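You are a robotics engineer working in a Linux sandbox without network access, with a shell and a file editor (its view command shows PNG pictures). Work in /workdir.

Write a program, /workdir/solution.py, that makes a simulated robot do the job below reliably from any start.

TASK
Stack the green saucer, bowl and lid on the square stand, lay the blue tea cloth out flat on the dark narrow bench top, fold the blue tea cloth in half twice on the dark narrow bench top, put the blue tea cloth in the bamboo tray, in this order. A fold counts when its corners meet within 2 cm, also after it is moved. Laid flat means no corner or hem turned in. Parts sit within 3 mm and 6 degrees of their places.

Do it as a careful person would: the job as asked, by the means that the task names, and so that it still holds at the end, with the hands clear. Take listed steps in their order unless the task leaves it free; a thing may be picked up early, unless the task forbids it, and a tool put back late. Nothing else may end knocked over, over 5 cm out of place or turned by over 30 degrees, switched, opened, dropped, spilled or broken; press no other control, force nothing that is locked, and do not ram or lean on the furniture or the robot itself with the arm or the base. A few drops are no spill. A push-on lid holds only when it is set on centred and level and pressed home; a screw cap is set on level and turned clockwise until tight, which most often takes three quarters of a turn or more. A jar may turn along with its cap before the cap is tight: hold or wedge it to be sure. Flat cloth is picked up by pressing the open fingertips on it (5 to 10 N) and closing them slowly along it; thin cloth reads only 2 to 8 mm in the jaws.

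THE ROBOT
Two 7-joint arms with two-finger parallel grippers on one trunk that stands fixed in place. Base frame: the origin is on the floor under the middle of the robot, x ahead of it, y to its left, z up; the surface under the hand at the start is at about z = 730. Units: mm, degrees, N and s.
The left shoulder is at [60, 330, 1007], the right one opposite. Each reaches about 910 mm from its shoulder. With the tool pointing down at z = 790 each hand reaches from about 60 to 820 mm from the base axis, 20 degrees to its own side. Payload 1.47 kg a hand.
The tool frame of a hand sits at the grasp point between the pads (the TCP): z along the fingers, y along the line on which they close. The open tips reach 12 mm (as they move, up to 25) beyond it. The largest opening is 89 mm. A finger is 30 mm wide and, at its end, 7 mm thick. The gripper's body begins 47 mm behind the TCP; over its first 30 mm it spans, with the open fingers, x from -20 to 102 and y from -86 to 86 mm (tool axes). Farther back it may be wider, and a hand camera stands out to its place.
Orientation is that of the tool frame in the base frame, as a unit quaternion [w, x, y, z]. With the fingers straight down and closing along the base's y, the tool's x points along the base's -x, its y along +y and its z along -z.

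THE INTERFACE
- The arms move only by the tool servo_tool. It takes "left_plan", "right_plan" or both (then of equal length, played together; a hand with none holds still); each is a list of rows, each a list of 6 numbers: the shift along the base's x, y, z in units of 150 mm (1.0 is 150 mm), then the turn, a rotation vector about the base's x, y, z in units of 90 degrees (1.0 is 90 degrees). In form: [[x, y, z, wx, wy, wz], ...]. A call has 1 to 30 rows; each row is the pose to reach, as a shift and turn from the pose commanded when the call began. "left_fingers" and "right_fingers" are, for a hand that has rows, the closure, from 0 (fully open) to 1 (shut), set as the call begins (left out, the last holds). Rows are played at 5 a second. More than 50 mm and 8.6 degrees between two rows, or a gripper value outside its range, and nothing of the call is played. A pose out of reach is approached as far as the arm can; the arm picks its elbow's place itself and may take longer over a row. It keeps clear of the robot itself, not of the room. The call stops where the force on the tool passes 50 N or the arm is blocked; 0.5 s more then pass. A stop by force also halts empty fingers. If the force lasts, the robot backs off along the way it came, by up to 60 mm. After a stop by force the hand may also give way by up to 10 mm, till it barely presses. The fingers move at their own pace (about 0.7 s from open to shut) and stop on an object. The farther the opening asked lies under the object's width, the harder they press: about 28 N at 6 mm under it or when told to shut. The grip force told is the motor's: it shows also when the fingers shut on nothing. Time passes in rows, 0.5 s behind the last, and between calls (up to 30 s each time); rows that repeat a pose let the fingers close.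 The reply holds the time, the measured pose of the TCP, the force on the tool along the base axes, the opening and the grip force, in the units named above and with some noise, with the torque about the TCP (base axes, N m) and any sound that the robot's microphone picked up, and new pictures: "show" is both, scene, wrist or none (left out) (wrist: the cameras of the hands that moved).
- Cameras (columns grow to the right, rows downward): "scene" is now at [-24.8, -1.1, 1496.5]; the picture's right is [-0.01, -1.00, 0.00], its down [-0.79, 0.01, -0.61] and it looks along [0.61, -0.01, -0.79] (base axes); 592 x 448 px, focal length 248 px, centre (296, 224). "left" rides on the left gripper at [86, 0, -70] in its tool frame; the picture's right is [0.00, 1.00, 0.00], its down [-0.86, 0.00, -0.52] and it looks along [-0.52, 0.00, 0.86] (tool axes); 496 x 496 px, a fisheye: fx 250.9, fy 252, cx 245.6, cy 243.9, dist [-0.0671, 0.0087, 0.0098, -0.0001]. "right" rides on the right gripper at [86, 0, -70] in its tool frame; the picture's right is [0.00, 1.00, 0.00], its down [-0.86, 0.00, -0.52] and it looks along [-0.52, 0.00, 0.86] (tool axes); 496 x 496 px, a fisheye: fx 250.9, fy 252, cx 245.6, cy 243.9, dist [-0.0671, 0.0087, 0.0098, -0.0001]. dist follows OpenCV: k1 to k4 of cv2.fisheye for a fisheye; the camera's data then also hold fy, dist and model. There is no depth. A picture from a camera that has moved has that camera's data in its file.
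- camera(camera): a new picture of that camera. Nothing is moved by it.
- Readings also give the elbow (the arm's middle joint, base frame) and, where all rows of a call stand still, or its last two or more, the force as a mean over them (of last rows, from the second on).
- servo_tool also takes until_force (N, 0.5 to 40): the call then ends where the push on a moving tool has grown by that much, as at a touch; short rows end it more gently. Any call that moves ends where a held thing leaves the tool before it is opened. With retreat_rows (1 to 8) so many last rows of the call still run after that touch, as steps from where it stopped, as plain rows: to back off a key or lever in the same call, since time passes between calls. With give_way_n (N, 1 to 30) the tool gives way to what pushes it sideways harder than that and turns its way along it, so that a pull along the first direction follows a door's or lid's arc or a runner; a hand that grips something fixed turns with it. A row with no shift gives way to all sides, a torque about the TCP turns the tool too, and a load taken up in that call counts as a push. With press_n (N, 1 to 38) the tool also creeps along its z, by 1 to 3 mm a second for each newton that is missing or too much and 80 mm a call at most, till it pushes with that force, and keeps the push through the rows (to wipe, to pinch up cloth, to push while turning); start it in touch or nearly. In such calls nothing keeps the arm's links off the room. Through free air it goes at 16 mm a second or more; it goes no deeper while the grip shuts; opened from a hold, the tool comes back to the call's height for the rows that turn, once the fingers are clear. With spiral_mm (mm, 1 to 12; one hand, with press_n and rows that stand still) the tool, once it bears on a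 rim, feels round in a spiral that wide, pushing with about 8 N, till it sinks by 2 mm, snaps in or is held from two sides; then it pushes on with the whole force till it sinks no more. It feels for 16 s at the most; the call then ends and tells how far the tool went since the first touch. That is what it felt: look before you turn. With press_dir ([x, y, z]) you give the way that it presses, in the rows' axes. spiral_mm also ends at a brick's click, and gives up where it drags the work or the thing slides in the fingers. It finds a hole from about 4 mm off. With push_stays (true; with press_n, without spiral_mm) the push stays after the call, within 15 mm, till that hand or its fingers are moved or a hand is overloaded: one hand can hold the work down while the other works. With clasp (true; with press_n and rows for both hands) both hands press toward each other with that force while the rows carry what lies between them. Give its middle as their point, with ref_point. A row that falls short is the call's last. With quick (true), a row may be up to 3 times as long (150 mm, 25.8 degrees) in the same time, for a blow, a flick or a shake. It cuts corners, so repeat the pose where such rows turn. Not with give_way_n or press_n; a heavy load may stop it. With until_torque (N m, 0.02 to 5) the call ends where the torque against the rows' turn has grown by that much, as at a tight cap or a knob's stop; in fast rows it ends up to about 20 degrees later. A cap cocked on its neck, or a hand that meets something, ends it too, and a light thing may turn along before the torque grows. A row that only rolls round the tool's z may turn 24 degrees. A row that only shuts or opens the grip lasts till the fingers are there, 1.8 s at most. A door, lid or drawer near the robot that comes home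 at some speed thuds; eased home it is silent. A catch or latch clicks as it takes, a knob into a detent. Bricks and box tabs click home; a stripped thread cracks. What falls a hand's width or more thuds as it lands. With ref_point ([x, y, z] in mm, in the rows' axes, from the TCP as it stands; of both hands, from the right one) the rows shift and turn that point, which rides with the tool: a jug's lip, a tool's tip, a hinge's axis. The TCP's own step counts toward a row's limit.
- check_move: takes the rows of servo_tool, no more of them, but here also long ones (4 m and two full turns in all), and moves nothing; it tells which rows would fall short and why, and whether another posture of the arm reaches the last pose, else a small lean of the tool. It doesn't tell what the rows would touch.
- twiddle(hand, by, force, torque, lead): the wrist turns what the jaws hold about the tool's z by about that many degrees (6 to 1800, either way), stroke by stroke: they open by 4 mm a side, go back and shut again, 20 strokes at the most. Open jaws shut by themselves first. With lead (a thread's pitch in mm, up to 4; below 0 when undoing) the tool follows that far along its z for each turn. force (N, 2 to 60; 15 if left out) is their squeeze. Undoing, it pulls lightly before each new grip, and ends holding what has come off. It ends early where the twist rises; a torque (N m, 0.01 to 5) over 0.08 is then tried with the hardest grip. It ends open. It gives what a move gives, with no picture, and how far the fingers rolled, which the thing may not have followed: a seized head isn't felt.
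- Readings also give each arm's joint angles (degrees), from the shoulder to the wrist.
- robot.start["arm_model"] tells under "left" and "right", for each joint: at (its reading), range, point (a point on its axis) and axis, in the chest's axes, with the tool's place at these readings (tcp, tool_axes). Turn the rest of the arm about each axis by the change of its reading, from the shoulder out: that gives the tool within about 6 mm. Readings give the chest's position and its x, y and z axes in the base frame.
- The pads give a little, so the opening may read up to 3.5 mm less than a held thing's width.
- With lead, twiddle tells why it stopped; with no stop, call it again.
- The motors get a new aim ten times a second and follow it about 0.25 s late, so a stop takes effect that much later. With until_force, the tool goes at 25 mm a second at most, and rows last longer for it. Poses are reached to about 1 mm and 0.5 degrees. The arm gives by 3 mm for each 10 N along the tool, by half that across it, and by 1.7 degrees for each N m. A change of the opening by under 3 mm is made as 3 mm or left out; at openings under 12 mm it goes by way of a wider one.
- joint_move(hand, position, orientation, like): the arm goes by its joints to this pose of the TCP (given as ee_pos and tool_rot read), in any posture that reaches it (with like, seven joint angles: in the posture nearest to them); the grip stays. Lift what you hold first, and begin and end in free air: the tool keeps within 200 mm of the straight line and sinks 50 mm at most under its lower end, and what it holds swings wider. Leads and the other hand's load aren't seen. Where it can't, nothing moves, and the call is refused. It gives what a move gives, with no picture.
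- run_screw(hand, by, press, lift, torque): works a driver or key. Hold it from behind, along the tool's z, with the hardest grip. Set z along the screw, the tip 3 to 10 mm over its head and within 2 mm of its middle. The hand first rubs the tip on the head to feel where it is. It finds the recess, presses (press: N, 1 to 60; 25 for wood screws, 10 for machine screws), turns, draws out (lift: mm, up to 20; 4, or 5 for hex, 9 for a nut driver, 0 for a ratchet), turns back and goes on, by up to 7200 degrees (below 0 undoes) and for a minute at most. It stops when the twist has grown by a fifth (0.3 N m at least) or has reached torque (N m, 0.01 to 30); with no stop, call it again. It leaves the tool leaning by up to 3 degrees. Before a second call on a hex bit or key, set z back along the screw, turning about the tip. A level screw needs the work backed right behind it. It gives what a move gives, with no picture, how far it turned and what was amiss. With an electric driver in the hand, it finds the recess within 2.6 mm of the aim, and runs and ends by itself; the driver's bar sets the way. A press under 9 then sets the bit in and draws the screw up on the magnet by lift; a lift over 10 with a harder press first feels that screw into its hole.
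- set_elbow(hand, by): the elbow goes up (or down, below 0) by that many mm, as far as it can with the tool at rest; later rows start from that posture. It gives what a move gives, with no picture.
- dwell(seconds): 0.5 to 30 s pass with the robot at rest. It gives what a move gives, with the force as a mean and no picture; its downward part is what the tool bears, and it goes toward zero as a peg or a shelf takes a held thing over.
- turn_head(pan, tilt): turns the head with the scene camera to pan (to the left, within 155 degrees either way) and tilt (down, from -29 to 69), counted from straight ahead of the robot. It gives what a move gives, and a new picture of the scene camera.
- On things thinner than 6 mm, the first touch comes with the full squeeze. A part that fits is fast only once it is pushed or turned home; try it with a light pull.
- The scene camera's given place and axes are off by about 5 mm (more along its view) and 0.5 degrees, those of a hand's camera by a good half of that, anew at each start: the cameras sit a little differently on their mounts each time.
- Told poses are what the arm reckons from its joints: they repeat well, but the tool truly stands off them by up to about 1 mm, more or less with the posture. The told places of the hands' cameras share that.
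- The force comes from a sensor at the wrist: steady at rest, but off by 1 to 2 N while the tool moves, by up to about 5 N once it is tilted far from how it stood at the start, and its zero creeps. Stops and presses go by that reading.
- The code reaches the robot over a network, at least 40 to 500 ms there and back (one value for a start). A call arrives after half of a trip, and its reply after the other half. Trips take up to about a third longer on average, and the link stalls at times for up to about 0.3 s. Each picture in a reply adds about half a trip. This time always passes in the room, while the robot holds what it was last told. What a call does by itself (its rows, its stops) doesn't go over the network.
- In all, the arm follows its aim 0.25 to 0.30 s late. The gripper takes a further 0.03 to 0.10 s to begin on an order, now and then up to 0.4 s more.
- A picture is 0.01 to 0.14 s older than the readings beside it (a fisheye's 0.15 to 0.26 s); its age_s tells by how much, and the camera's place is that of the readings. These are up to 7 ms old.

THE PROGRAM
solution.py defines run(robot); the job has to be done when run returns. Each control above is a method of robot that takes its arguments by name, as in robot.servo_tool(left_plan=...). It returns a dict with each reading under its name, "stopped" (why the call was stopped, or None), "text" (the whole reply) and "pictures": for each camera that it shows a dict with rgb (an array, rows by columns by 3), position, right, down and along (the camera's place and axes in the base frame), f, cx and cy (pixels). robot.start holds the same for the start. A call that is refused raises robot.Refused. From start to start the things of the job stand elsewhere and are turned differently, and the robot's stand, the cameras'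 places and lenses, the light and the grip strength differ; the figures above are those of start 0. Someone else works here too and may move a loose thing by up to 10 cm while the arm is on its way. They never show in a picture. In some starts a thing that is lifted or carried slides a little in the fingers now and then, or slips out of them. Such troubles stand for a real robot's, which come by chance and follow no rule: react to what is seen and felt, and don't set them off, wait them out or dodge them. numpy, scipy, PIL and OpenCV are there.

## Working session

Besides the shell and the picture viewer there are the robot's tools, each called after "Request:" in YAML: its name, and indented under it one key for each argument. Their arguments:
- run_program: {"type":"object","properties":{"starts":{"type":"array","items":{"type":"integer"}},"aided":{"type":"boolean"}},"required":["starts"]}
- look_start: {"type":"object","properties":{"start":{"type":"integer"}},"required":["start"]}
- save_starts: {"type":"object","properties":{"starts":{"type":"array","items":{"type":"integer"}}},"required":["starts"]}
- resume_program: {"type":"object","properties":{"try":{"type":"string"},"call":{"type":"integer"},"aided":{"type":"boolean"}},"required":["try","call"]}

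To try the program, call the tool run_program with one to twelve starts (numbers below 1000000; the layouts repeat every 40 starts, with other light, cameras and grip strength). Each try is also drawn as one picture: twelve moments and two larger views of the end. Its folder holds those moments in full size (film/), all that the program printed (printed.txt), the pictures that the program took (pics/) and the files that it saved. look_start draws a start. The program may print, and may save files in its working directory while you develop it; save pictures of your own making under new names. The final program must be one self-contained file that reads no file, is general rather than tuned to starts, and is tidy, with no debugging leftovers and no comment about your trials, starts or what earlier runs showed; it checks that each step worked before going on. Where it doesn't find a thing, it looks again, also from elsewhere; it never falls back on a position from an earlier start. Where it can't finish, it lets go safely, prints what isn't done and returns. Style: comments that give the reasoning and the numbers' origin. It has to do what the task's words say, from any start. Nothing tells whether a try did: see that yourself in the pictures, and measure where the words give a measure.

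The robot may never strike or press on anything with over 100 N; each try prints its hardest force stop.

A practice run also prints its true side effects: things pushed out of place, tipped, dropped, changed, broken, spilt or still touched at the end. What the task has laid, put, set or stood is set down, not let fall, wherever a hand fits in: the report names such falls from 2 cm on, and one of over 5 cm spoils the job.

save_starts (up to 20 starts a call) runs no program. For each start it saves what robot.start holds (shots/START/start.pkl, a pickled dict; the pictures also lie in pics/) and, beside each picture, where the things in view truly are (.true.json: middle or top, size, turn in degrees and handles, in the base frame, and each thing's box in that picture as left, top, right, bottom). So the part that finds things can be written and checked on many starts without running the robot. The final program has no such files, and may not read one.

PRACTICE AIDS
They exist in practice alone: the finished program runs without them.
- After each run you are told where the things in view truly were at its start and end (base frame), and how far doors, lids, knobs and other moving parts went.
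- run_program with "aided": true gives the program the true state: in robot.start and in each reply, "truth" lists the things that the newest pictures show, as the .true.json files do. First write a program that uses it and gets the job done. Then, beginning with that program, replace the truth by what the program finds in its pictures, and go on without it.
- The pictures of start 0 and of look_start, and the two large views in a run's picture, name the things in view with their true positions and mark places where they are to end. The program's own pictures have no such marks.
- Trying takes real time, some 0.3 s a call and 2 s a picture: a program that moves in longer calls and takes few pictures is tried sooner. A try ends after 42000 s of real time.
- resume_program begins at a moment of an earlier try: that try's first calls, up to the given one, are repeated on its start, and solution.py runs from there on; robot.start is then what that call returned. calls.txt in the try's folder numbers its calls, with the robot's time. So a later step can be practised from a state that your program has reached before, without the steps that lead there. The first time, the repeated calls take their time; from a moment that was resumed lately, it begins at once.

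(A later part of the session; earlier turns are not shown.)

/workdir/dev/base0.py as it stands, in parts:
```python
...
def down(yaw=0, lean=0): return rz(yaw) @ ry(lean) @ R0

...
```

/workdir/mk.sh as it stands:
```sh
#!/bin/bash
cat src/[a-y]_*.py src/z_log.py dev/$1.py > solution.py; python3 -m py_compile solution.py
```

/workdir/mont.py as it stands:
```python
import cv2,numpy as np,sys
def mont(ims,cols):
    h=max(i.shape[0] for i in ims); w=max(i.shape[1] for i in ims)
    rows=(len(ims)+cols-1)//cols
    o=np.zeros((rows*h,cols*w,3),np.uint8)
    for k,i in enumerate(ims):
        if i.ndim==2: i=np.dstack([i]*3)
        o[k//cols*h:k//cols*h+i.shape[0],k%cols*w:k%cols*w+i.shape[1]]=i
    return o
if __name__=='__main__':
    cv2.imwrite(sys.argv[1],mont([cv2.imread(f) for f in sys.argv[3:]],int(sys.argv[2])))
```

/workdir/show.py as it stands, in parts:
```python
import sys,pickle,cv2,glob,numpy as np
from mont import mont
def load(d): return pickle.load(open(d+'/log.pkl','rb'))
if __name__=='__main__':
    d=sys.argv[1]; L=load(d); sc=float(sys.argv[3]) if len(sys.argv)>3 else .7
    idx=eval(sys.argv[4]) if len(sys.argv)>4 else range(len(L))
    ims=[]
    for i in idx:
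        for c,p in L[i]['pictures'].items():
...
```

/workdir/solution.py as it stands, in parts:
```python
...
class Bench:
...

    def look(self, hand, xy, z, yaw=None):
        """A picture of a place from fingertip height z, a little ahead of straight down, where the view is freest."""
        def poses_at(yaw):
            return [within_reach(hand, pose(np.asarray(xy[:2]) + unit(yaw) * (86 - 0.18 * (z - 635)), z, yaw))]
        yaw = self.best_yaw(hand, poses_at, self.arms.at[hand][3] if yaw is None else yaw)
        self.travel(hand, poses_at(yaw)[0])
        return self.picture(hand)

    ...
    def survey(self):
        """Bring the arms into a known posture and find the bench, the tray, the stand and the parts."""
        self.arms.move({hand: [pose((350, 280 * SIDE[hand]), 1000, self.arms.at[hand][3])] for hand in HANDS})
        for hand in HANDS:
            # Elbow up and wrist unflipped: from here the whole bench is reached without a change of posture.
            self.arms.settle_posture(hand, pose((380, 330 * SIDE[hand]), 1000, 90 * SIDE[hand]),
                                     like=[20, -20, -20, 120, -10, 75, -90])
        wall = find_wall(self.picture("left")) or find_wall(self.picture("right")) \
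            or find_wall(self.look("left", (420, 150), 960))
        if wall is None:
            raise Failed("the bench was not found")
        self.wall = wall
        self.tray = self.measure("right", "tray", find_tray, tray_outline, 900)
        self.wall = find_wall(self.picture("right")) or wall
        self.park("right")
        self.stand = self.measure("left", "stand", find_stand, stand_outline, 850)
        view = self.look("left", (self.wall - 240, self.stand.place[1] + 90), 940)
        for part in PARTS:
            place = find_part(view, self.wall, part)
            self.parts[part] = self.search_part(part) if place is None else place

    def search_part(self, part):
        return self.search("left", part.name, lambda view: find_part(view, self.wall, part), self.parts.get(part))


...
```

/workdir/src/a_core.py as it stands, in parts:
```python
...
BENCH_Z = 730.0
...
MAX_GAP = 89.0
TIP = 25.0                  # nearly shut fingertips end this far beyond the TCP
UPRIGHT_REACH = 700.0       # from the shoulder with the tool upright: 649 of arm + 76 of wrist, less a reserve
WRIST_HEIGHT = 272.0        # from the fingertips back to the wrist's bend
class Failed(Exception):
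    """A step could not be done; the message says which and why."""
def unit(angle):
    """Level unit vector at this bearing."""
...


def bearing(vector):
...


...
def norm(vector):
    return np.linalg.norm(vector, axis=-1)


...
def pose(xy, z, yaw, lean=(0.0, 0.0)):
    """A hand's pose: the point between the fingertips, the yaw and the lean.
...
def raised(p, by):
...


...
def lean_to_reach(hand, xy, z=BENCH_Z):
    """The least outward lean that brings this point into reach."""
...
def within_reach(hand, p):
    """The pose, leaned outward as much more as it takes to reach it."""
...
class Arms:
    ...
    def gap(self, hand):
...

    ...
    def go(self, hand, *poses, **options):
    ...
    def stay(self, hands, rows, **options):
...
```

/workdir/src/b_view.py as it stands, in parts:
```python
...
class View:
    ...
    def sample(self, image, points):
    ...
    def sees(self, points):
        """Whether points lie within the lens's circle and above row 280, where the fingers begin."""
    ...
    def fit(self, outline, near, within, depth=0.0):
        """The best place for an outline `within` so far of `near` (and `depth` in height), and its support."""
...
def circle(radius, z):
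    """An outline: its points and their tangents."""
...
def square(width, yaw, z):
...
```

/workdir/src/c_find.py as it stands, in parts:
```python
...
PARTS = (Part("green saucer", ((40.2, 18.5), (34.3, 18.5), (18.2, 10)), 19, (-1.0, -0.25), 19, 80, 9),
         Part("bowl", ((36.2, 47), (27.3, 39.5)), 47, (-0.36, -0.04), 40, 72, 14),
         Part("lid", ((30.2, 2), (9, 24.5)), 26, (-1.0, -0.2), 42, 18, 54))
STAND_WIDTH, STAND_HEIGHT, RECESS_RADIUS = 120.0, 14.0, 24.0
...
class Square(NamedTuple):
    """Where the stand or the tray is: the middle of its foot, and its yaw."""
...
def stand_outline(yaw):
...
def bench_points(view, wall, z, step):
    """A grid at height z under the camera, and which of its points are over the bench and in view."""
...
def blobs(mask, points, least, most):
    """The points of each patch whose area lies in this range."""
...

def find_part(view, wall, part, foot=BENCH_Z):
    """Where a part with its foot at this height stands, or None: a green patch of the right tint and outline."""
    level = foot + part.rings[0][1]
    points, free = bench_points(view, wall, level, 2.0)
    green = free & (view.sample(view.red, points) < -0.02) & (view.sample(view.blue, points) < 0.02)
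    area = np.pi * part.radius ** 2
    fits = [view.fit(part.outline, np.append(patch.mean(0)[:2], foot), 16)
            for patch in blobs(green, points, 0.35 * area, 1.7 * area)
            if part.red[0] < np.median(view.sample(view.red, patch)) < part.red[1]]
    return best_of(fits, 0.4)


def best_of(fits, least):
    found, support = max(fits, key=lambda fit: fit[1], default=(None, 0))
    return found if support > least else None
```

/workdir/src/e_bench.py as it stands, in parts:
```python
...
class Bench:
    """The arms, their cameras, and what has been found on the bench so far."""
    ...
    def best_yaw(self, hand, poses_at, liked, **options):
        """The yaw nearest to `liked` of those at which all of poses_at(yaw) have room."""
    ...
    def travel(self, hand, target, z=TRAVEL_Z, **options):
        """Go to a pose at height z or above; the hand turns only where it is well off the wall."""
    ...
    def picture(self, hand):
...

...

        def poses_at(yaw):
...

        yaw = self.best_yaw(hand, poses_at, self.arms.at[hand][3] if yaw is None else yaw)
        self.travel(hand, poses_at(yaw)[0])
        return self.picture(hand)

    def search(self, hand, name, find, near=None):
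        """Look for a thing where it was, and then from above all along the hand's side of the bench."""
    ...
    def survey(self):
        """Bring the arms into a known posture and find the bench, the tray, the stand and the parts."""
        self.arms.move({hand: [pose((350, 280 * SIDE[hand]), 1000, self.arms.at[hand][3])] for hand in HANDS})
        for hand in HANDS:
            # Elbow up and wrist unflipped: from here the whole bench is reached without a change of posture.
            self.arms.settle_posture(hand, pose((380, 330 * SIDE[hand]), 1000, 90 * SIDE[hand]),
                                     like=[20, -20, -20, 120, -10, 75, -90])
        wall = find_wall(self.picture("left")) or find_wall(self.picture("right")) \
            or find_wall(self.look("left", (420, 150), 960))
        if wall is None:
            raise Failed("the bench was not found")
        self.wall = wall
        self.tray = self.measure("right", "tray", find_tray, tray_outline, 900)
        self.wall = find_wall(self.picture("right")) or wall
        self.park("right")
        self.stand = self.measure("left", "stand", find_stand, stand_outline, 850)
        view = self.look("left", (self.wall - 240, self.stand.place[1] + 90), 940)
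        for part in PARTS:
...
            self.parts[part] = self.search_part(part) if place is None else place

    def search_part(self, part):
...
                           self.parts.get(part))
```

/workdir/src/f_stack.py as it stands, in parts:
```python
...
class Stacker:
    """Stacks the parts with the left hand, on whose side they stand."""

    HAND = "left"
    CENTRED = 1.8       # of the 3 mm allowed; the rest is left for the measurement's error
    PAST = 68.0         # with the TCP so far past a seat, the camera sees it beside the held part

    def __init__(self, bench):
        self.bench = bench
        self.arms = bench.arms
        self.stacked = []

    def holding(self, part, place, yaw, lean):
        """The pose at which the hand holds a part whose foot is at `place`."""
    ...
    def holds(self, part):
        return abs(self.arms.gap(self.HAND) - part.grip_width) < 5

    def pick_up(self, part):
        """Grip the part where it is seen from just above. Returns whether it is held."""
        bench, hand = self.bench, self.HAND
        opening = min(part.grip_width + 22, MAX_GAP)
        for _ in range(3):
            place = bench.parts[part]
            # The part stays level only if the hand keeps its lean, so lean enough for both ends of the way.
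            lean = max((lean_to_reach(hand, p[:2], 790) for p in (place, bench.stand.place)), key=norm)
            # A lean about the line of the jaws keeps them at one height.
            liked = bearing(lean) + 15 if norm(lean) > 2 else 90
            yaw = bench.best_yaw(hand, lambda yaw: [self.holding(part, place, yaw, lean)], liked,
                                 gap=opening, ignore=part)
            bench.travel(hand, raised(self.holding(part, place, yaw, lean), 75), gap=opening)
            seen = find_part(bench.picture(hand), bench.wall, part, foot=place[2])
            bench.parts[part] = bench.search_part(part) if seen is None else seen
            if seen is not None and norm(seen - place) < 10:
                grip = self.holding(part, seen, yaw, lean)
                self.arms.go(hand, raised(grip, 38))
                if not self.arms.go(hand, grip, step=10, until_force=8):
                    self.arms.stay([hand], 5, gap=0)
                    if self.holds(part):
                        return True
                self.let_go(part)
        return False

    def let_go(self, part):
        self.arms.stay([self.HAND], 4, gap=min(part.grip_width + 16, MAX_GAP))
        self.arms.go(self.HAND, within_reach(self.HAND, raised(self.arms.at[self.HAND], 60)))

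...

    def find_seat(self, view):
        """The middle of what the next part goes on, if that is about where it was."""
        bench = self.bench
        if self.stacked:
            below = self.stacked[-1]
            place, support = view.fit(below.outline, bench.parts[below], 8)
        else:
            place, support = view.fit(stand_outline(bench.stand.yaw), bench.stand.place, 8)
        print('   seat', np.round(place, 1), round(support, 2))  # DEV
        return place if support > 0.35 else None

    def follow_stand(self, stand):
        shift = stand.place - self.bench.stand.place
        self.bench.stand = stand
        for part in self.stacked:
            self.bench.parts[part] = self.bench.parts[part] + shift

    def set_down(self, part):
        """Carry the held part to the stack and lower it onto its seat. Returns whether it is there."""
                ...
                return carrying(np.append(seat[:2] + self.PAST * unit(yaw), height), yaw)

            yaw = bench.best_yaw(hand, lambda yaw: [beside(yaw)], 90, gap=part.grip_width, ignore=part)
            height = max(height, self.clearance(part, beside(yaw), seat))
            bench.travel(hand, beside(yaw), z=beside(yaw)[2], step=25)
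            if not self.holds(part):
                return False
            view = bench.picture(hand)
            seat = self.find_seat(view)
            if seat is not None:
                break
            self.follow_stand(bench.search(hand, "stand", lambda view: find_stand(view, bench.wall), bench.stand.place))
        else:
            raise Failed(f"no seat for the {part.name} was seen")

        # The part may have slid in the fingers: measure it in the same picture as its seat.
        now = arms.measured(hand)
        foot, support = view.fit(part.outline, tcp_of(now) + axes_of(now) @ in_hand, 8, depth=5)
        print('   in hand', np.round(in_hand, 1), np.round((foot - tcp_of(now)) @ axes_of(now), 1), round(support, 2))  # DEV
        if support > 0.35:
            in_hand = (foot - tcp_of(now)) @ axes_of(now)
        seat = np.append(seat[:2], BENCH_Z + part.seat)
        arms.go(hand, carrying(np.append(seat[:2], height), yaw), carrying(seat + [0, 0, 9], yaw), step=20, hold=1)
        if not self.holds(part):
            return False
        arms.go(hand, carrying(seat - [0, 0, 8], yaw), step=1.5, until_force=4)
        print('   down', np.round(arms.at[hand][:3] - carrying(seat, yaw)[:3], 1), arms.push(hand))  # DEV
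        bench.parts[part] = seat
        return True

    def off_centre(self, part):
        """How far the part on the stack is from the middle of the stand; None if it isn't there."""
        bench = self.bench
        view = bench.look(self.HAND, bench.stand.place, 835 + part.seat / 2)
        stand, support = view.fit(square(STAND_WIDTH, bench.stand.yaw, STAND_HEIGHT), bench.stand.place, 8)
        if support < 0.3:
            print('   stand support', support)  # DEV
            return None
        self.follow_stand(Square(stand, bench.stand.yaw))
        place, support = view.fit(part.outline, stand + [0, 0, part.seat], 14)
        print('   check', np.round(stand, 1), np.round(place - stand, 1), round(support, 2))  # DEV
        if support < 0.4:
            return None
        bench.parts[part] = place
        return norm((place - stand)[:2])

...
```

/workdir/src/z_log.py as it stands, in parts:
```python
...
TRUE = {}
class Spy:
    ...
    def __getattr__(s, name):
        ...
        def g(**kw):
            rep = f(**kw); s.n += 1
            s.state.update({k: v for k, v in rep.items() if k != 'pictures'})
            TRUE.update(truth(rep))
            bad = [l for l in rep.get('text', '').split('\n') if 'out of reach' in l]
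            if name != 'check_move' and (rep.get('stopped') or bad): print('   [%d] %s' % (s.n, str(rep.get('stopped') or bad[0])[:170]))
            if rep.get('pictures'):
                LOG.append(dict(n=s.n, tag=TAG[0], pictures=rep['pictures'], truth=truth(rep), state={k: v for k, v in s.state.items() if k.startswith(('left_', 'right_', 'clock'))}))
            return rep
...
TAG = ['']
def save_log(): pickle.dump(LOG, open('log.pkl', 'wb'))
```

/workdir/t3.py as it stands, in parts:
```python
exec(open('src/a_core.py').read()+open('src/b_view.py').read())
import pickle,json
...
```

Request:
run_program:
  starts: [0,14,27,38]
  aided: true

```text
start 0: the program ran to its end; ended at 121 s after 72 calls; force stops 0; side effects: none; picture: runs/027_start0/film.png
truly, at the start (base frame, mm): square brewing stand middle [685.0, 291.0, 737.0], turned -162.0 degrees; green saucer middle [679.0, 449.0, 739.0], turned 128.0 degrees; brewing bowl middle [478.0, 407.0, 753.0], turned 20.0 degrees; brewing bowl lid middle [516.0, 250.0, 743.0], turned 66.0 degrees; blue tea cloth middle [691.0, 57.0, 746.0], its own corners [[672.0, 9.0, 731.0], [674.0, 114.0, 731.0], [755.0, 147.0, 731.0], [699.0, -77.0, 731.0]], 33% lying open; dark narrow bench top top [624.0, -265.0, 730.0], turned -90.0 degrees; cloth tray top [600.0, -255.0, 735.0], turned -90.0 degrees; bamboo tray middle [600.0, -255.0, 739.0], turned -90.0 degrees
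truly, at the end (base frame, mm): square brewing stand middle [685.0, 291.0, 737.0], turned -162.0 degrees; green saucer middle [685.0, 291.0, 748.0], turned 128.0 degrees; brewing bowl middle [686.0, 291.0, 767.0], turned 20.0 degrees; brewing bowl lid middle [686.0, 291.0, 797.0], turned 66.0 degrees; blue tea cloth middle [691.0, 57.0, 746.0], its own corners [[672.0, 9.0, 731.0], [674.0, 114.0, 731.0], [755.0, 147.0, 731.0], [699.0, -77.0, 731.0]], 33% lying open; dark narrow bench top top [624.0, -265.0, 730.0], turned -90.0 degrees; cloth tray top [600.0, -255.0, 735.0], turned -90.0 degrees; bamboo tray middle [600.0, -255.0, 739.0], turned -90.0 degrees; small pink petal middle [388.0, 697.0, 769.0], turned 0.0 degrees; lotus bud middle [527.0, 713.0, 796.0], turned -90.0 degrees
offset {'left': array([-1.93605681,  0.56025966,  6.73687174]), 'right': array([ 1.58642886,  3.02466969, -4.13001513])} wall 13.0 t 39
   seat [684.8 290.2 730. ] 0.55
   in hand [ 0.  0. 19.] [ 0.   0.2 18.9] 0.63
   [33] stopped in row 7 (left hand): the force on the tool changed by as much as was asked; the commanded pose now lies on the row's line, as far along as the tool got
   down [ 0.2 -0.   2.5] 0.8
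   check [683.7 290.2 730. ] [ 0.5 -0.2  9. ] 0.71
green saucer TRUE off [0. 0.] 0 [739.0, 758.0] t 63
   seat [685.1 289.9 739. ] 0.71
   in hand [ 0.  0. 40.] [ 0.   0.3 39.3] 0.65
   [46] stopped in row 9 (left hand): the force on the tool changed by as much as was asked; the commanded pose now lies on the row's line, as far along as the tool got
   down [0.5 0.7 0.2] 0.0
   check [684.5 290.3 730. ] [ 1.  -0.3 14. ] 0.72
bowl TRUE off [1. 0.] 0 [744.0, 791.0] t 82
   seat [685.7 290.6 744. ] 0.75
   in hand [ 0.  0. 42.] [ 0.9  0.2 40.5] 0.53
   [59] stopped in row 9 (left hand): the force on the tool changed by as much as was asked; the commanded pose now lies on the row's line, as far along as the tool got
   down [-0.2 -0.2  1.4] 0.3
   check [684.2 290.6 730. ] [ 1.1  0.1 54. ] 0.74
lid TRUE off [1. 0.] 0 [784.0, 810.0] t 102
72 calls 21 pics 94

start 14: the program ran to its end; ended at 210 s after 120 calls; force stops 1, the hardest at 50 N; side effects: none; picture: runs/027_start14/film.png
truly, at the start (base frame, mm): square brewing stand middle [450.0, 235.0, 737.0], turned 70.0 degrees; green saucer middle [540.0, 384.0, 739.0], turned -53.0 degrees; brewing bowl middle [341.0, 385.0, 753.0], turned 80.0 degrees; brewing bowl lid middle [280.0, 249.0, 743.0], turned 8.0 degrees; blue tea cloth middle [492.0, 17.0, 746.0], its own corners [[465.0, -48.0, 731.0], [453.0, 80.0, 732.0], [569.0, 110.0, 737.0], [497.0, -110.0, 731.0]], 34% lying open; dark narrow bench top top [424.0, -265.0, 730.0], turned -90.0 degrees; cloth tray top [400.0, -255.0, 735.0], turned -90.0 degrees; bamboo tray middle [400.0, -255.0, 739.0], turned -90.0 degrees
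truly, at the end (base frame, mm): square brewing stand middle [450.0, 235.0, 737.0], turned 70.0 degrees; green saucer middle [451.0, 234.0, 748.0], turned -100.0 degrees; brewing bowl middle [452.0, 234.0, 767.0], turned 90.0 degrees; brewing bowl lid middle [452.0, 235.0, 797.0], turned 8.0 degrees; blue tea cloth middle [492.0, 17.0, 746.0], its own corners [[465.0, -48.0, 731.0], [453.0, 80.0, 732.0], [569.0, 110.0, 737.0], [497.0, -110.0, 731.0]], 34% lying open; dark narrow bench top top [424.0, -265.0, 730.0], turned -90.0 degrees; cloth tray top [400.0, -255.0, 735.0], turned -90.0 degrees; bamboo tray middle [400.0, -255.0, 739.0], turned -90.0 degrees; lotus bud middle [327.0, 712.0, 796.0], turned -90.0 degrees; small pink petal middle [188.0, 697.0, 769.0], turned 0.0 degrees
offset {'left': array([ 2.4384881 , -0.59737857,  4.2656501 ]), 'right': array([ 0.7921387 ,  3.050605  , -8.69712579])} wall 12.0 t 42
   [29] stopped in row 1 (left hand): the force on the tool passed its limit at 50 N (the readings are from after the stop); the commanded pose is now the measured one
   seat [449.4 235.  730. ] 0.66
   in hand [ 0.  0. 19.] [-0.4  0.9 18.4] 0.65
   [42] stopped in row 7 (left hand): the force on the tool changed by as much as was asked; the commanded pose now lies on the row's line, as far along as the tool got
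   down [0.8 0.6 2.7] -0.8
   check [449.5 234.9 730. ] [ 1.5 -0.1  9. ] 0.7
green saucer TRUE off [1. 0.] 0 [739.0, 758.0] t 86
   seat [450.5 234.8 739. ] 0.71
   in hand [ 0.  0. 40.] [-1.6  1.  40.9] 0.66
   [55] stopped in row 9 (left hand): the force on the tool changed by as much as was asked; the commanded pose now lies on the row's line, as far along as the tool got
   down [-0.1 -0.1 -0.5] -0.5
   check [449.1 234.9 730. ] [ 1.7 -1.8 14. ] 0.74
   seat [451.1 234.6 739. ] 0.71
   in hand [ 0.  0. 40.] [-0.9  0.3 40.5] 0.67
   [68] stopped in row 9 (left hand): the force on the tool changed by as much as was asked; the commanded pose now lies on the row's line, as far along as the tool got
   down [ 0.3 -0.2 -0.3] -0.2
   check [449.3 234.6 730. ] [ 1.6 -1.7 14. ] 0.74
   seat [450.9 234.4 739. ] 0.71
   in hand [ 0.  0. 40.] [-0.7  0.4 41. ] 0.68
   [81] stopped in row 9 (left hand): the force on the tool changed by as much as was asked; the commanded pose now lies on the row's line, as far along as the tool got
   down [-0.3  0.  -0.9] -0.2
   check [449.3 235.4 730. ] [ 1.  -1.7 14. ] 0.74
   seat [450.7 234.3 739. ] 0.72
   in hand [ 0.  0. 40.] [ 0.2  0.7 40.6] 0.67
   [94] stopped in row 9 (left hand): the force on the tool changed by as much as was asked; the commanded pose now lies on the row's line, as far along as the tool got
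   down [-0.3 -0.3 -0.4] 0.3
   check [449.3 234.9 730. ] [ 1.4 -1.2 14. ] 0.73
bowl TRUE off [ 1. -1.] 0 [744.0, 791.0] t 168
   seat [450.9 233.8 744. ] 0.76
   in hand [ 0.  0. 42.] [ 2.1  0.6 40.3] 0.6
   [107] stopped in row 7 (left hand): the force on the tool changed by as much as was asked; the commanded pose now lies on the row's line, as far along as the tool got
   down [0.1 0.8 1.7] -0.1
   check [449.4 235.1 730. ] [ 1.5 -0.2 54. ] 0.75
lid TRUE off [2. 0.] 0 [784.0, 810.0] t 190
120 calls 32 pics 168

start 27: the program ran to its end; ended at 173 s after 86 calls; force stops 0; side effects: none; picture: runs/027_start27/film.png
truly, at the start (base frame, mm): square brewing stand middle [726.0, 199.0, 737.0], turned -67.0 degrees; green saucer middle [768.0, 401.0, 739.0], turned 50.0 degrees; brewing bowl middle [622.0, 358.0, 753.0], turned -130.0 degrees; brewing bowl lid middle [569.0, 234.0, 743.0], turned -73.0 degrees; blue tea cloth middle [777.0, 60.0, 745.0], its own corners [[768.0, 8.0, 731.0], [742.0, 120.0, 731.0], [881.0, 114.0, 731.0], [794.0, -67.0, 731.0]], 30% lying open; dark narrow bench top top [724.0, -265.0, 730.0], turned -90.0 degrees; cloth tray top [700.0, -255.0, 735.0], turned -90.0 degrees; small pink petal middle [488.0, 697.0, 769.0], turned 0.0 degrees; small pink petal middle [488.0, 765.0, 769.0], turned 0.0 degrees; small pink petal middle [558.0, 731.0, 769.0], turned 0.0 degrees; small pink petal middle [488.0, 833.0, 769.0], turned 0.0 degrees; lotus bud middle [627.0, 713.0, 796.0], turned -90.0 degrees; petal rack middle [553.0, 765.0, 740.0], turned -90.0 degrees; small pink petal middle [558.0, 799.0, 769.0], turned 0.0 degrees; seed pod middle [628.0, 825.0, 771.0], turned 90.0 degrees; bamboo tray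 middle [700.0, -255.0, 739.0], turned -90.0 degrees
truly, at the end (base frame, mm): square brewing stand middle [726.0, 199.0, 737.0], turned -67.0 degrees; green saucer middle [725.0, 198.0, 748.0], turned 44.0 degrees; brewing bowl middle [726.0, 198.0, 771.0], turned 157.0 degrees; brewing bowl lid middle [569.0, 234.0, 743.0], turned -73.0 degrees; blue tea cloth middle [777.0, 60.0, 745.0], its own corners [[768.0, 8.0, 731.0], [742.0, 120.0, 731.0], [881.0, 114.0, 731.0], [794.0, -67.0, 731.0]], 30% lying open; dark narrow bench top top [724.0, -265.0, 730.0], turned -90.0 degrees; cloth tray top [700.0, -255.0, 735.0], turned -90.0 degrees; upper lantern storey middle [610.0, -455.0, 750.0], turned -90.0 degrees; lantern floor middle [610.0, -555.0, 745.0], turned -90.0 degrees; bamboo tray middle [700.0, -255.0, 739.0], turned -90.0 degrees
offset {'left': array([-1.22898861,  1.40025543,  4.56810533]), 'right': array([ 3.24196976,  5.63615682, -4.8737647 ])} wall 14.0 t 51
   seat [725.  198.8 730. ] 0.57
   in hand [ 0.  1. 19.] [-0.4  1.9 19.6] 0.64
   [33] stopped in row 8 (left hand): the force on the tool changed by as much as was asked; the commanded pose now lies on the row's line, as far along as the tool got
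   down [-0.3 -0.4  3.9] 1.2
   check [725.6 198.8 730. ] [-1.1 -0.8  9. ] 0.7
green saucer TRUE off [-1. -1.] 0 [739.0, 758.0] t 79
   seat [724.  197.9 739. ] 0.71
   in hand [ 0.  0. 40.] [-1.3  1.2 41.1] 0.65
   [46] stopped in row 10 (left hand): the force on the tool changed by as much as was asked; the commanded pose now lies on the row's line, as far along as the tool got
   down [ 0.8  0.1 -0.8] 0.7
   check [725.6 198.5 730. ] [-0. -2. 14.] 0.74
   seat [724.8 197.4 739. ] 0.7
   in hand [ 0.  0. 40.] [ 0.7  0.9 40.4] 0.65
   [59] stopped in row 10 (left hand): the force on the tool changed by as much as was asked; the commanded pose now lies on the row's line, as far along as the tool got
   down [ 0.2 -0.1 -0.1] 0.6
   check [725.6 198.8 730. ] [-0.2 -1.8 14. ] 0.74
   seat [724.6 197.4 739. ] 0.7
   in hand [ 0.  0. 40.] [-0.1  0.7 41.1] 0.65
   [72] stopped in row 11 (left hand): the force on the tool changed by as much as was asked; the commanded pose now lies on the row's line, as far along as the tool got
   down [-0.2 -0.  -0.4] 0.7
   check [725.7 198.5 730. ] [-0.8 -2.3 14. ] 0.74
   [82] stopped in row 5 (left hand): the held thing left the tool; the commanded pose is now the measured one
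FAILED the bowl could not be centred on the stand
86 calls 23 pics 135

start 38: the program ran to its end; ended at 149 s after 89 calls; force stops 0; side effects: none; picture: runs/027_start38/film.png
truly, at the start (base frame, mm): square brewing stand middle [726.0, 221.0, 737.0], turned 75.0 degrees; green saucer middle [783.0, 386.0, 739.0], turned -177.0 degrees; brewing bowl middle [588.0, 378.0, 753.0], turned -145.0 degrees; brewing bowl lid middle [502.0, 260.0, 743.0], turned -172.0 degrees; blue tea cloth middle [677.0, 3.0, 748.0], its own corners [[682.0, -51.0, 731.0], [629.0, 62.0, 731.0], [706.0, 109.0, 743.0], [745.0, -90.0, 731.0]], 29% lying open; dark narrow bench top top [624.0, -265.0, 730.0], turned -90.0 degrees; cloth tray top [600.0, -255.0, 735.0], turned -90.0 degrees; bamboo tray middle [600.0, -255.0, 739.0], turned -90.0 degrees
truly, at the end (base frame, mm): square brewing stand middle [726.0, 221.0, 737.0], turned 75.0 degrees; green saucer middle [724.0, 220.0, 748.0], turned -108.0 degrees; brewing bowl middle [725.0, 219.0, 767.0], turned -144.0 degrees; brewing bowl lid middle [502.0, 260.0, 743.0], turned -172.0 degrees; blue tea cloth middle [677.0, 3.0, 748.0], its own corners [[682.0, -51.0, 731.0], [629.0, 62.0, 731.0], [706.0, 109.0, 743.0], [745.0, -90.0, 731.0]], 29% lying open; dark narrow bench top top [624.0, -265.0, 730.0], turned -90.0 degrees; cloth tray top [600.0, -255.0, 735.0], turned -90.0 degrees; upper lantern storey middle [510.0, -455.0, 750.0], turned -90.0 degrees; lantern floor middle [510.0, -555.0, 745.0], turned -90.0 degrees; bamboo tray middle [600.0, -255.0, 739.0], turned -90.0 degrees; large lantern roof middle [635.0, -500.0, 753.0], turned -90.0 degrees; frog finial middle [500.0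, -670.0, 746.0], turned -90.0 degrees
offset {'left': array([ 3.74684727,  2.38788859, -3.2250981 ]), 'right': array([-1.0025639 ,  5.04325052, -8.34783549])} wall 13.0 t 39
   seat [725.6 221.3 730. ] 0.54
   in hand [ 2.   0.5 18.9] [ 2.4  1.3 19.9] 0.64
   [33] stopped in row 7 (left hand): the force on the tool changed by as much as was asked; the commanded pose now lies on the row's line, as far along as the tool got
   down [-0.3  0.   4.2] 0.7
   check [725.9 221.  730. ] [-1.1 -0.7  9. ] 0.7
green saucer TRUE off [-1. -1.] 0 [739.0, 758.0] t 69
   seat [724.7 220.6 739. ] 0.71
   in hand [ 0.  0. 40.] [-2.   0.8 41.5] 0.62
   [46] stopped in row 10 (left hand): the force on the tool changed by as much as was asked; the commanded pose now lies on the row's line, as far along as the tool got
   down [ 0.2  0.5 -1.4] 0.5
   check [725.7 221.3 730. ] [-0.8 -2.  14. ] 0.72
   seat [724.8 220.3 739. ] 0.71
   in hand [ 0.  0. 40.] [-1.7  0.1 41.6] 0.64
   [59] stopped in row 11 (left hand): the force on the tool changed by as much as was asked; the commanded pose now lies on the row's line, as far along as the tool got
   down [ 0.2 -0.2 -1.1] 0.1
   check [725.3 221.2 730. ] [-1.  -2.3 14. ] 0.73
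   seat [724.3 220.7 739. ] 0.7
   in hand [ 0.  0. 40.] [-1.1  0.7 41.1] 0.64
   [72] stopped in row 11 (left hand): the force on the tool changed by as much as was asked; the commanded pose now lies on the row's line, as far along as the tool got
   down [-0.3 -0.3 -1.1] 0.0
   check [725.6 220.9 730. ] [-1.3 -2.3 14. ] 0.73
   seat [723.7 220.4 739. ] 0.7
   in hand [ 0.  0. 40.] [-1.2  0.8 41.8] 0.62
   [85] stopped in row 10 (left hand): the force on the tool changed by as much as was asked; the commanded pose now lies on the row's line, as far along as the tool got
   down [-0.3 -0.3 -0.6] -0.1
   check [725.  220.9 730. ] [-0.9 -2.  14. ] 0.72
FAILED the bowl could not be centred on the stand
89 calls 24 pics 123
```

```bash
cd /workdir; sed -n 22,36p runs/027_start14/calls.txt | cut -c1-260; sed -n 76,90p runs/027_start27/calls.txt | cut -c1-200;  python3 show.py runs/027_start14 4 0.6 "[7,8,9,10,11,12,13,14]"; cp v/a.png v/b.png; python3 show.py runs/027_start27 4 0.6 "[19,20,21,22]"; python3 mont.py v/a.png 1 v/b.png v/a.png
```

```text
22 41.6 s servo_tool
23 41.9 s camera
24 46.9 s servo_tool
25 50.1 s servo_tool
26 50.3 s camera
27 51.5 s servo_tool
28 53.8 s servo_tool
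29 55.3 s servo_tool
30 57.5 s servo_tool
31 58.7 s servo_tool
32 60.7 s servo_tool
33 60.9 s camera
34 65.8 s servo_tool
35 66.1 s camera
36 67.2 s servo_tool
76 154.7 s camera
77 156.8 s servo_tool
78 157.2 s camera
79 159.3 s servo_tool
80 162.6 s servo_tool
81 164.7 s servo_tool
82 166.8 s servo_tool
83 169.1 s servo_tool
84 170.4 s servo_tool
85 172.6 s servo_tool
86 172.9 s camera
```

View /workdir/v/a.png

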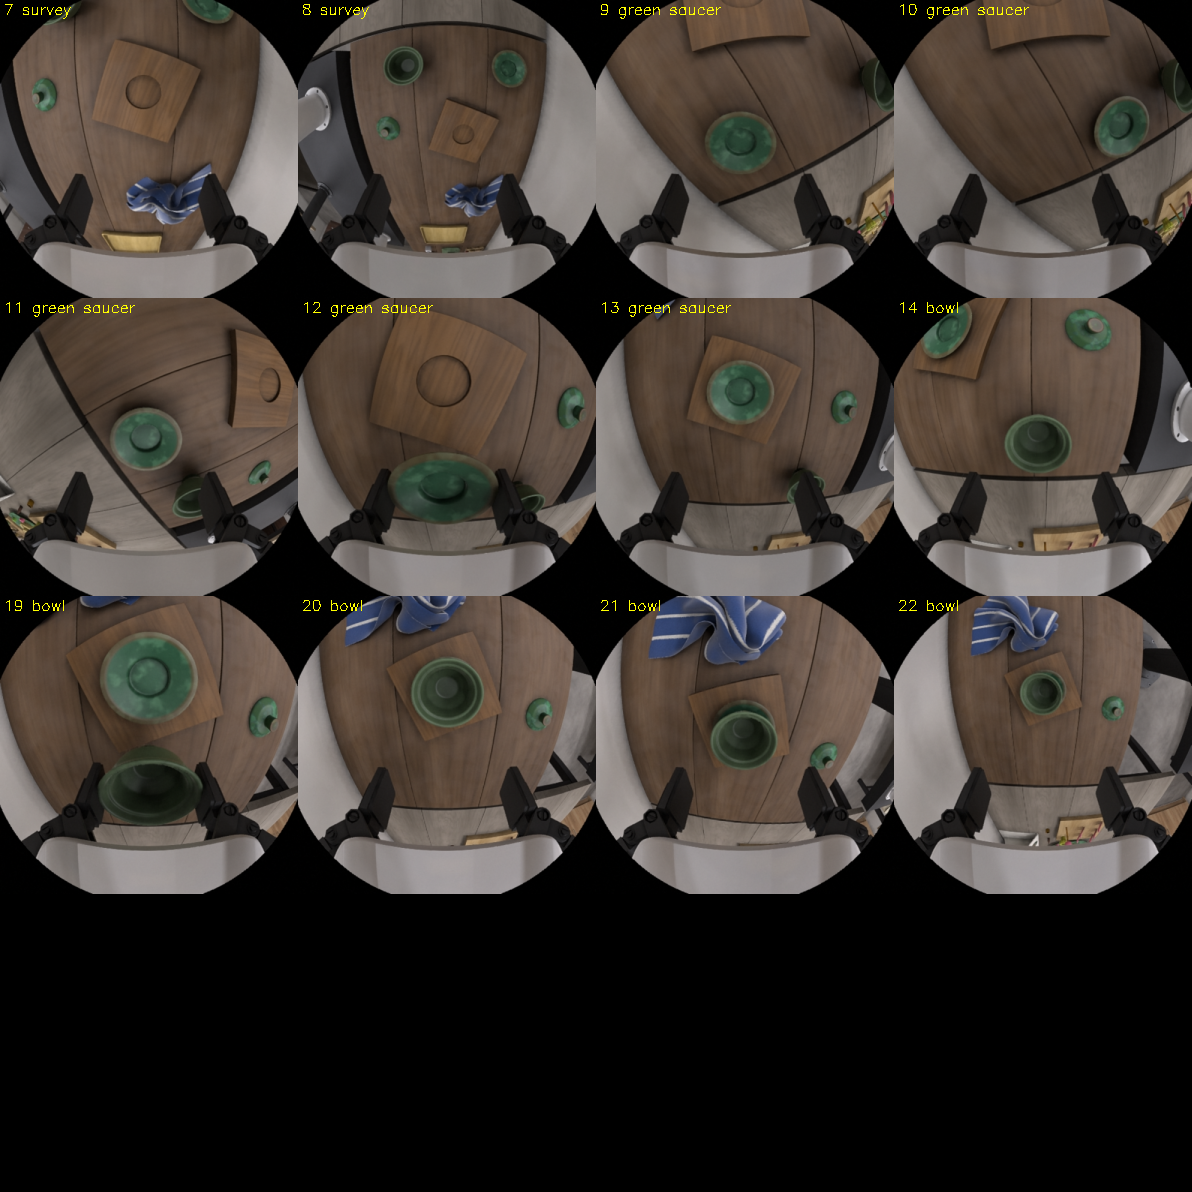

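```bash
cd /workdir; python3 -c "
from tv import *
L=load('runs/027_start14')
for i in range(7,14):
    e=L[i]; print(i,e['n'],e['state']['left_ee_pos'],e['truth'].get('green saucer',{}).get('centre'))
"; python3 -c "
from tv import *
L=load('runs/027_start27')
for i in range(20,23):
    e=L[i]; print(i,e['n'],e['state']['left_ee_pos'],e['truth'].get('brewing bowl',{}))
"
```

```text
7 21 [452.4, 186.4, 874.6] [540.0, 384.0, 739.0]
8 23 [409.6, 294.2, 964.6] [540.0, 384.0, 739.0]
9 26 [539.0, 384.1, 823.7] [540.0, 384.0, 739.0]
10 33 [539.3, 385.2, 823.0] [443.0, 414.0, 739.0]
11 35 [441.9, 415.4, 823.9] [443.0, 414.0, 739.0]
12 40 [450.3, 303.4, 807.3] [451.0, 303.0, 798.0]
13 46 [449.6, 284.8, 864.3] [451.0, 235.0, 748.0]
20 76 [725.9, 247.3, 867.6] {'name': 'brewing bowl', 'centre': [725.0, 197.0, 767.0], 'size': [72.0, 70.0, 47.0], 'yaw': 150.0, 'tilt': 0, 'foot_top_z': [744.0, 791.0]}
21 78 [724.3, 196.1, 859.0] {'name': 'brewing bowl', 'centre': [725.0, 197.0, 767.0], 'size': [72.0, 70.0, 47.0], 'yaw': 150.0, 'tilt': 0, 'foot_top_z': [744.0, 791.0]}
22 86 [724.1, 227.8, 965.4] {'name': 'brewing bowl', 'centre': [726.0, 198.0, 771.0], 'size': [72.0, 70.0, 47.0], 'yaw': 157.0, 'tilt': 15, 'foot_top_z': [736.0, 806.0]}
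```

```bash
cd /workdir; python3 - <<'EOF'
s=open('src/f_stack.py').read()
a=s.index('    def pick_up'); b=s.index('    def let_go')
s=s[:a]+'''    def pick_up(self, part):
        """Grip the part where it is seen from just above. Returns whether it is held."""
        bench, arms, hand = self.bench, self.arms, self.HAND
        place, opening = bench.parts[part], min(part.grip_width + 22, MAX_GAP)
        # The part stays level only if the hand keeps its lean, so lean enough for both ends of the way.
        lean = max((lean_to_reach(hand, p[:2], 790) for p in (place, bench.stand.place)), key=norm)
        # A lean about the line of the jaws keeps them at one height.
        liked = bearing(lean) + 15 if norm(lean) > 2 else 90
        yaw = bench.best_yaw(hand, lambda yaw: [self.holding(part, place, yaw, lean)], liked, gap=opening, ignore=part)
        bench.travel(hand, raised(self.holding(part, place, yaw, lean), 75), gap=opening)
        seen, support = bench.picture(hand).fit(part.outline, place, 12)
        print('   hover', np.round(seen - place, 1), round(support, 2))  # DEV
        if support < 0.35:
            return False
        bench.parts[part] = seen
        grip = self.holding(part, seen, yaw, lean)
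        arms.go(hand, raised(grip, 38))
        # It may be moved while the hand comes down, so look again before shutting.
        if not arms.go(hand, grip, step=10, until_force=8) and bench.picture(hand).fit(part.outline, seen, 4)[1] > 0.3:
            # 6 mm under its width is the full grip; shut further, empty fingers would grow down into the bench.
            arms.stay([hand], 4, gap=max(part.grip_width - 9, 12))
            if self.holds(part):
                return True
        self.let_go(part)
        return False

'''+s[b:]
s=s.replace("return abs(self.arms.gap(self.HAND) - part.grip_width) < 5","return abs(self.arms.gap(self.HAND) - part.grip_width) < 4.5")
a=s.index('    def find_seat'); b=s.index('    def follow_stand')
s=s[:a]+'''    def sees_stand(self, view, covered):
        """Whether the stand is about where it was; notes its exact place."""
        stand = self.bench.stand
        outline = square(STAND_WIDTH, stand.yaw, STAND_HEIGHT) if covered else stand_outline(stand.yaw)
        place, support = view.fit(outline, stand.place, 8)
        print('   stand', np.round(place, 1), round(support, 2))  # DEV
        if support > 0.25:
            self.follow_stand(Square(place, stand.yaw))
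        return support > 0.25

'''+s[b:]
s=s.replace('''            seat = self.find_seat(view)
            if seat is not None:
                break
''','''            if self.sees_stand(view, covered=bool(self.stacked)):
                break
''')
s=s.replace('''raise Failed(f"no seat for the {part.name} was seen")''','''raise Failed("the stand could not be made out from close by")''')
s=s.replace('''        seat = np.append(seat[:2], BENCH_Z + part.seat)
''','''        seat = np.append(self.middle() - self.bias, BENCH_Z + part.seat)
''')
a=s.index('    def off_centre')
s=s[:a]+'''    def middle(self):
        """Where the next part belongs: between the middles of the stand and of the part below it."""
        below = [self.bench.parts[part] for part in self.stacked[-1:]]
        return np.mean([self.bench.stand.place] + below, axis=0)[:2]

    def centred(self, part):
        """Whether the part sits in the middle, seen from straight above where heights don't distort."""
        bench = self.bench
        view = bench.look(self.HAND, bench.stand.place, 850, 90, ahead=0)
        if not self.sees_stand(view, covered=True):
            return False
        place, support = view.fit(part.outline, bench.stand.place + [0, 0, part.seat], 8)
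        print('   check', np.round(place - bench.stand.place, 1), round(support, 2))  # DEV
        if support < 0.5:
            return False
        bench.parts[part] = place
        miss = place[:2] - self.middle()
        if norm(miss) < 4:
            self.bias = self.bias + 0.6 * miss
        under = [bench.stand.place] + [bench.parts[below] for below in self.stacked[-1:]]
        return all(norm((place - other)[:2]) < self.CENTRED for other in under)

    def stack(self, part):
        for _ in range(7):
            if self.pick_up(part):
                arrived = self.set_down(part)
                self.let_go(part)
                if arrived and self.centred(part):
                    self.stacked.append(part)
                    return
            self.bench.parts[part] = self.bench.search_part(part)
        raise Failed(f"the {part.name} could not be centred on the stand")
'''
s=s.replace("        self.stacked = []\n","        self.stacked = []\n        self.bias = np.zeros(2)     # by how much the parts set down so far missed their aim\n")
s=s.replace("CENTRED = 1.8 ","CENTRED = 2.1 ")
open('src/f_stack.py','w').write(s)
s=open('src/e_bench.py').read()
s=s.replace('''    def look(self, hand, xy, z, yaw=None):
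        """A picture of a place from fingertip height z, a little ahead of straight down, where the view is freest."""
        def poses_at(yaw):
            return [within_reach(hand, pose(np.asarray(xy[:2]) + unit(yaw) * (86 - 0.18 * (z - 635)), z, yaw))]
''','''    def look(self, hand, xy, z, yaw=None, ahead=10):
        """A picture of a place from fingertip height z. The view is freest 10 degrees ahead of straight down."""
        past = CAMERA[0] - np.tan(np.radians(ahead)) * (z + TIP - CAMERA[2] - BENCH_Z)

        def poses_at(yaw):
            return [within_reach(hand, pose(np.asarray(xy[:2]) + unit(yaw) * past, z, yaw))]

''')
s=s.replace('''        return self.search("left", part.name, lambda view: find_part(view, self.wall, part), self.parts.get(part))
''','''        return self.search("left", part.name, lambda view: find_part(view, self.wall, part, self.stand.place),
                           self.parts.get(part))
''').replace("place = find_part(view, self.wall, part)","place = find_part(view, self.wall, part, self.stand.place)")
open('src/e_bench.py','w').write(s)
s=open('src/c_find.py').read()
a=s.index('def find_part'); b=s.index('def best_of')
s=s[:a]+'''def find_part(view, wall, part, stand):
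    """Where a part's foot is, or None: on the bench, on the stand or on the stack."""
    points, free = bench_points(view, wall, BENCH_Z + part.rings[0][1], 2.0)
    green = free & (view.sample(view.red, points) < -0.02) & (view.sample(view.blue, points) < 0.02)
    area = np.pi * part.radius ** 2
    fits = [view.fit(part.outline, np.append(patch.mean(0)[:2], BENCH_Z), 16)
            for patch in blobs(green, points, 0.35 * area, 1.7 * area)]
    fits.append(view.fit(part.outline, stand + [0, 0, part.seat], 16))
    fits.append(view.fit(part.outline, stand + [0, 0, STAND_HEIGHT], 50))

    def glazed(place):
        inside = place + np.vstack([circle(share * part.radius, part.rings[0][1])[0] for share in (0.5, 0.7)])
        return view.sees(inside).all() and part.red[0] < np.median(view.sample(view.red, inside)) < part.red[1]

    return best_of([fit for fit in fits if glazed(fit[0])], 0.4)


'''+s[b:]
open('src/c_find.py','w').write(s)
s=open('src/a_core.py').read()
s=s.replace("UPRIGHT_REACH =","CAMERA = (86.0, 0.0, -70.0)  # in the tool frame\nUPRIGHT_REACH =",1)
open('src/a_core.py','w').write(s)
EOF
cat > dev/c3.py <<'EOF'
def run(robot):
    t0=_time.time()
    robot=Spy(robot)
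    B=Bench(robot); TAG[0]='survey'; B.survey()
    S=Stacker(B)
    for part,n in zip(PARTS,('green saucer','brewing bowl','brewing bowl lid')):
        for off in ((2.5,0),(0,-4),(-5.5,0),(0,0)):
            TAG[0]=part.name
            while not S.pick_up(part): B.parts[part]=B.search_part(part)
            S.bias=-np.array(off,float); S.set_down(part); S.let_go(part); ok=S.centred(part)
            t=TRUE[n]; print(part.name,off,ok,'TRUE off',np.subtract(t['centre'],TRUE['square brewing stand']['centre'])[:2],t['tilt'],t['foot_top_z'],'t',round(robot.state['clock']))
        S.stacked.append(part)
    save_log()
EOF
sed -i "s/if name != 'check_move' and (rep.get('stopped') or bad)/if name != 'check_move' and (rep.get('stopped') or bad) and 'as was asked' not in str(rep.get('stopped'))/" src/z_log.py
./mk.sh c3
```

```text
(no output)
```

Request:
run_program:
  starts: [41]
  aided: true

```text
start 41: the program ran to its end; ended at 946 s after 822 calls; force stops 0; side effects: none; picture: runs/028_start41/film.png
truly, at the start (base frame, mm): square brewing stand middle [482.0, 231.0, 737.0], turned -56.0 degrees; green saucer middle [543.0, 388.0, 739.0], turned 115.0 degrees; brewing bowl middle [338.0, 314.0, 753.0], turned 161.0 degrees; brewing bowl lid middle [320.0, 195.0, 743.0], turned -113.0 degrees; blue tea cloth middle [406.0, 14.0, 746.0], its own corners [[394.0, -30.0, 731.0], [380.0, 67.0, 732.0], [483.0, 100.0, 731.0], [424.0, -120.0, 731.0]], 35% lying open; dark narrow bench top top [424.0, -265.0, 730.0], turned -90.0 degrees; cloth tray top [400.0, -255.0, 735.0], turned -90.0 degrees; bamboo tray middle [400.0, -255.0, 739.0], turned -90.0 degrees; lotus bud middle [327.0, 712.0, 796.0], turned -90.0 degrees
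truly, at the end (base frame, mm): square brewing stand middle [492.0, 229.0, 737.0], turned -56.0 degrees; green saucer middle [492.0, 229.0, 748.0], turned 151.0 degrees; brewing bowl middle [491.0, 229.0, 767.0], turned -168.0 degrees; brewing bowl lid middle [491.0, 228.0, 799.0], turned -116.0 degrees; blue tea cloth middle [406.0, 14.0, 746.0], its own corners [[394.0, -30.0, 731.0], [380.0, 67.0, 732.0], [483.0, 100.0, 731.0], [424.0, -120.0, 731.0]], 35% lying open; dark narrow bench top top [424.0, -265.0, 730.0], turned -90.0 degrees; cloth tray top [400.0, -255.0, 735.0], turned -90.0 degrees; upper lantern storey middle [310.0, -455.0, 750.0], turned -90.0 degrees; bamboo tray middle [400.0, -255.0, 739.0], turned -90.0 degrees; large lantern roof middle [435.0, -500.0, 753.0], turned -90.0 degrees; finished pagoda lantern middle [577.0, -530.0, 869.0], turned -90.0 degrees; lantern floor middle [310.0, -555.0, 745.0], turned -90.0 degrees; frog finial middle [300.0, -670.0, 746.0], turned -90.0 degrees; lantern plinth middle [439.0, -680.0, 748.0], turned -90.0 degrees; lotus bud middle [327.0, 712.0, 796.0], turned -90.0 degrees
0. ] 0.49
   hover [0.  8.8 0. ] 0.5
   hover [-0.6  8.6  0. ] 0.5
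   hover [-0.4  9.2  0. ] 0.49
   hover [-0.3  8.1  0. ] 0.5
   hover [0.4 9.2 0. ] 0.49
   hover [0.8 8.2 0. ] 0.49
   hover [-0.1  8.9  0. ] 0.49
   hover [0.5 9.1 0. ] 0.48
   hover [-0.   9.1  0. ] 0.5
   hover [0.1 9.  0. ] 0.49
   hover [-0.6  8.5  0. ] 0.48
   hover [-0.7  8.8  0. ] 0.48
   hover [0.4 9.1 0. ] 0.49
   hover [-0.4  9.1  0. ] 0.5
   hover [-0.2  9.3  0. ] 0.5
   hover [-0.8  8.2  0. ] 0.5
   hover [-0.8  8.5  0. ] 0.51
   hover [-0.2 10.1  0. ] 0.52
   hover [-0.3 10.2  0. ] 0.52
   hover [0.2 9.3 0. ] 0.52
   hover [0.1 9.6 0. ] 0.52
   hover [-0.2  9.9  0. ] 0.52
   hover [0.3 0.4 0. ] 0.57
   stand [491.6 228.7 730. ] 0.58
   in hand [ 0.  0. 40.] [ 6.3 -0.6 37.6] 0.38
   down [-2.3 -1.   8.9] 0.4
   stand [491.7 228.4 730. ] 0.59
   check [ 1.2  1.1 14. ] 0.66
bowl (0, -4) False TRUE off [ 0. -1.] 10 [741.0, 800.0] t 838
   hover [-0.4  0.   0. ] 0.57
   stand [491.7 228.5 730. ] 0.57
   in hand [ 0.  0. 40.] [-8.2  7.9 45.8] 0.35
   down [-0.3 -0.6  6. ] 0.7
   stand [491.6 227.8 730. ] 0.59
   check [ 0.6  1.8 14. ] 0.67
bowl (-5.5, 0) False TRUE off [-1.  0.] 9 [740.0, 801.0] t 856
   hover [-0.3  0.5  0. ] 0.6
   stand [491.3 228.4 730. ] 0.58
   in hand [ 0.  0. 40.] [-8.1  0.1 45. ] 0.38
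   down [0.1 0.9 4.3] 0.1
   stand [491.5 228.4 730. ] 0.58
   check [ 0.9  2.2 14. ] 0.69
bowl (0, 0) False TRUE off [0. 0.] 9 [740.0, 801.0] t 875
   hover [2. 1. 0.] 0.82
   stand [491.8 228.  730. ] 0.57
   in hand [ 0.  0. 42.] [-0.3 -0.1 40.2] 0.57
   down [-0.1 -0.   7.2] 0.0
   stand [491.3 228.2 730. ] 0.59
   check [ 1.2  6.6 54. ] 0.55
lid (2.5, 0) False TRUE off [0. 3.] 13 [779.0, 822.0] t 894
   hover [-0.   1.2  0. ] 0.59
   stand [491.8 228.2 730. ] 0.57
   in hand [ 0.  0. 42.] [ 2.8 -0.4 35.9] 0.36
   down [0.3 0.6 8.5] -0.3
   stand [491.3 228.1 730. ] 0.59
   check [ 1.8  6.8 54. ] 0.55
lid (0, -4) False TRUE off [1. 3.] 13 [779.0, 823.0] t 912
   hover [0.  1.9 0. ] 0.6
   stand [491.4 228.1 730. ] 0.57
   in hand [ 0.  0. 42.] [ 3.5 -0.5 36.1] 0.38
   down [-0.2 -0.5  4.8] 0.0
   stand [491.7 228.1 730. ] 0.59
   check [ 0.1  0.7 54. ] 0.6
lid (-5.5, 0) True TRUE off [-1. -2.] 11 [780.0, 818.0] t 929
   hover [0. 1. 0.] 0.65
   stand [491.5 228.1 730. ] 0.54
   in hand [ 0.  0. 42.] [ 2.8 -0.5 37.9] 0.46
   down [-0.1 -0.6  4.4] -0.2
   stand [491.3 228.2 730. ] 0.59
   check [ 0.3  1.2 54. ] 0.61
lid (0, 0) True TRUE off [-1. -1.] 9 [781.0, 816.0] t 946
```

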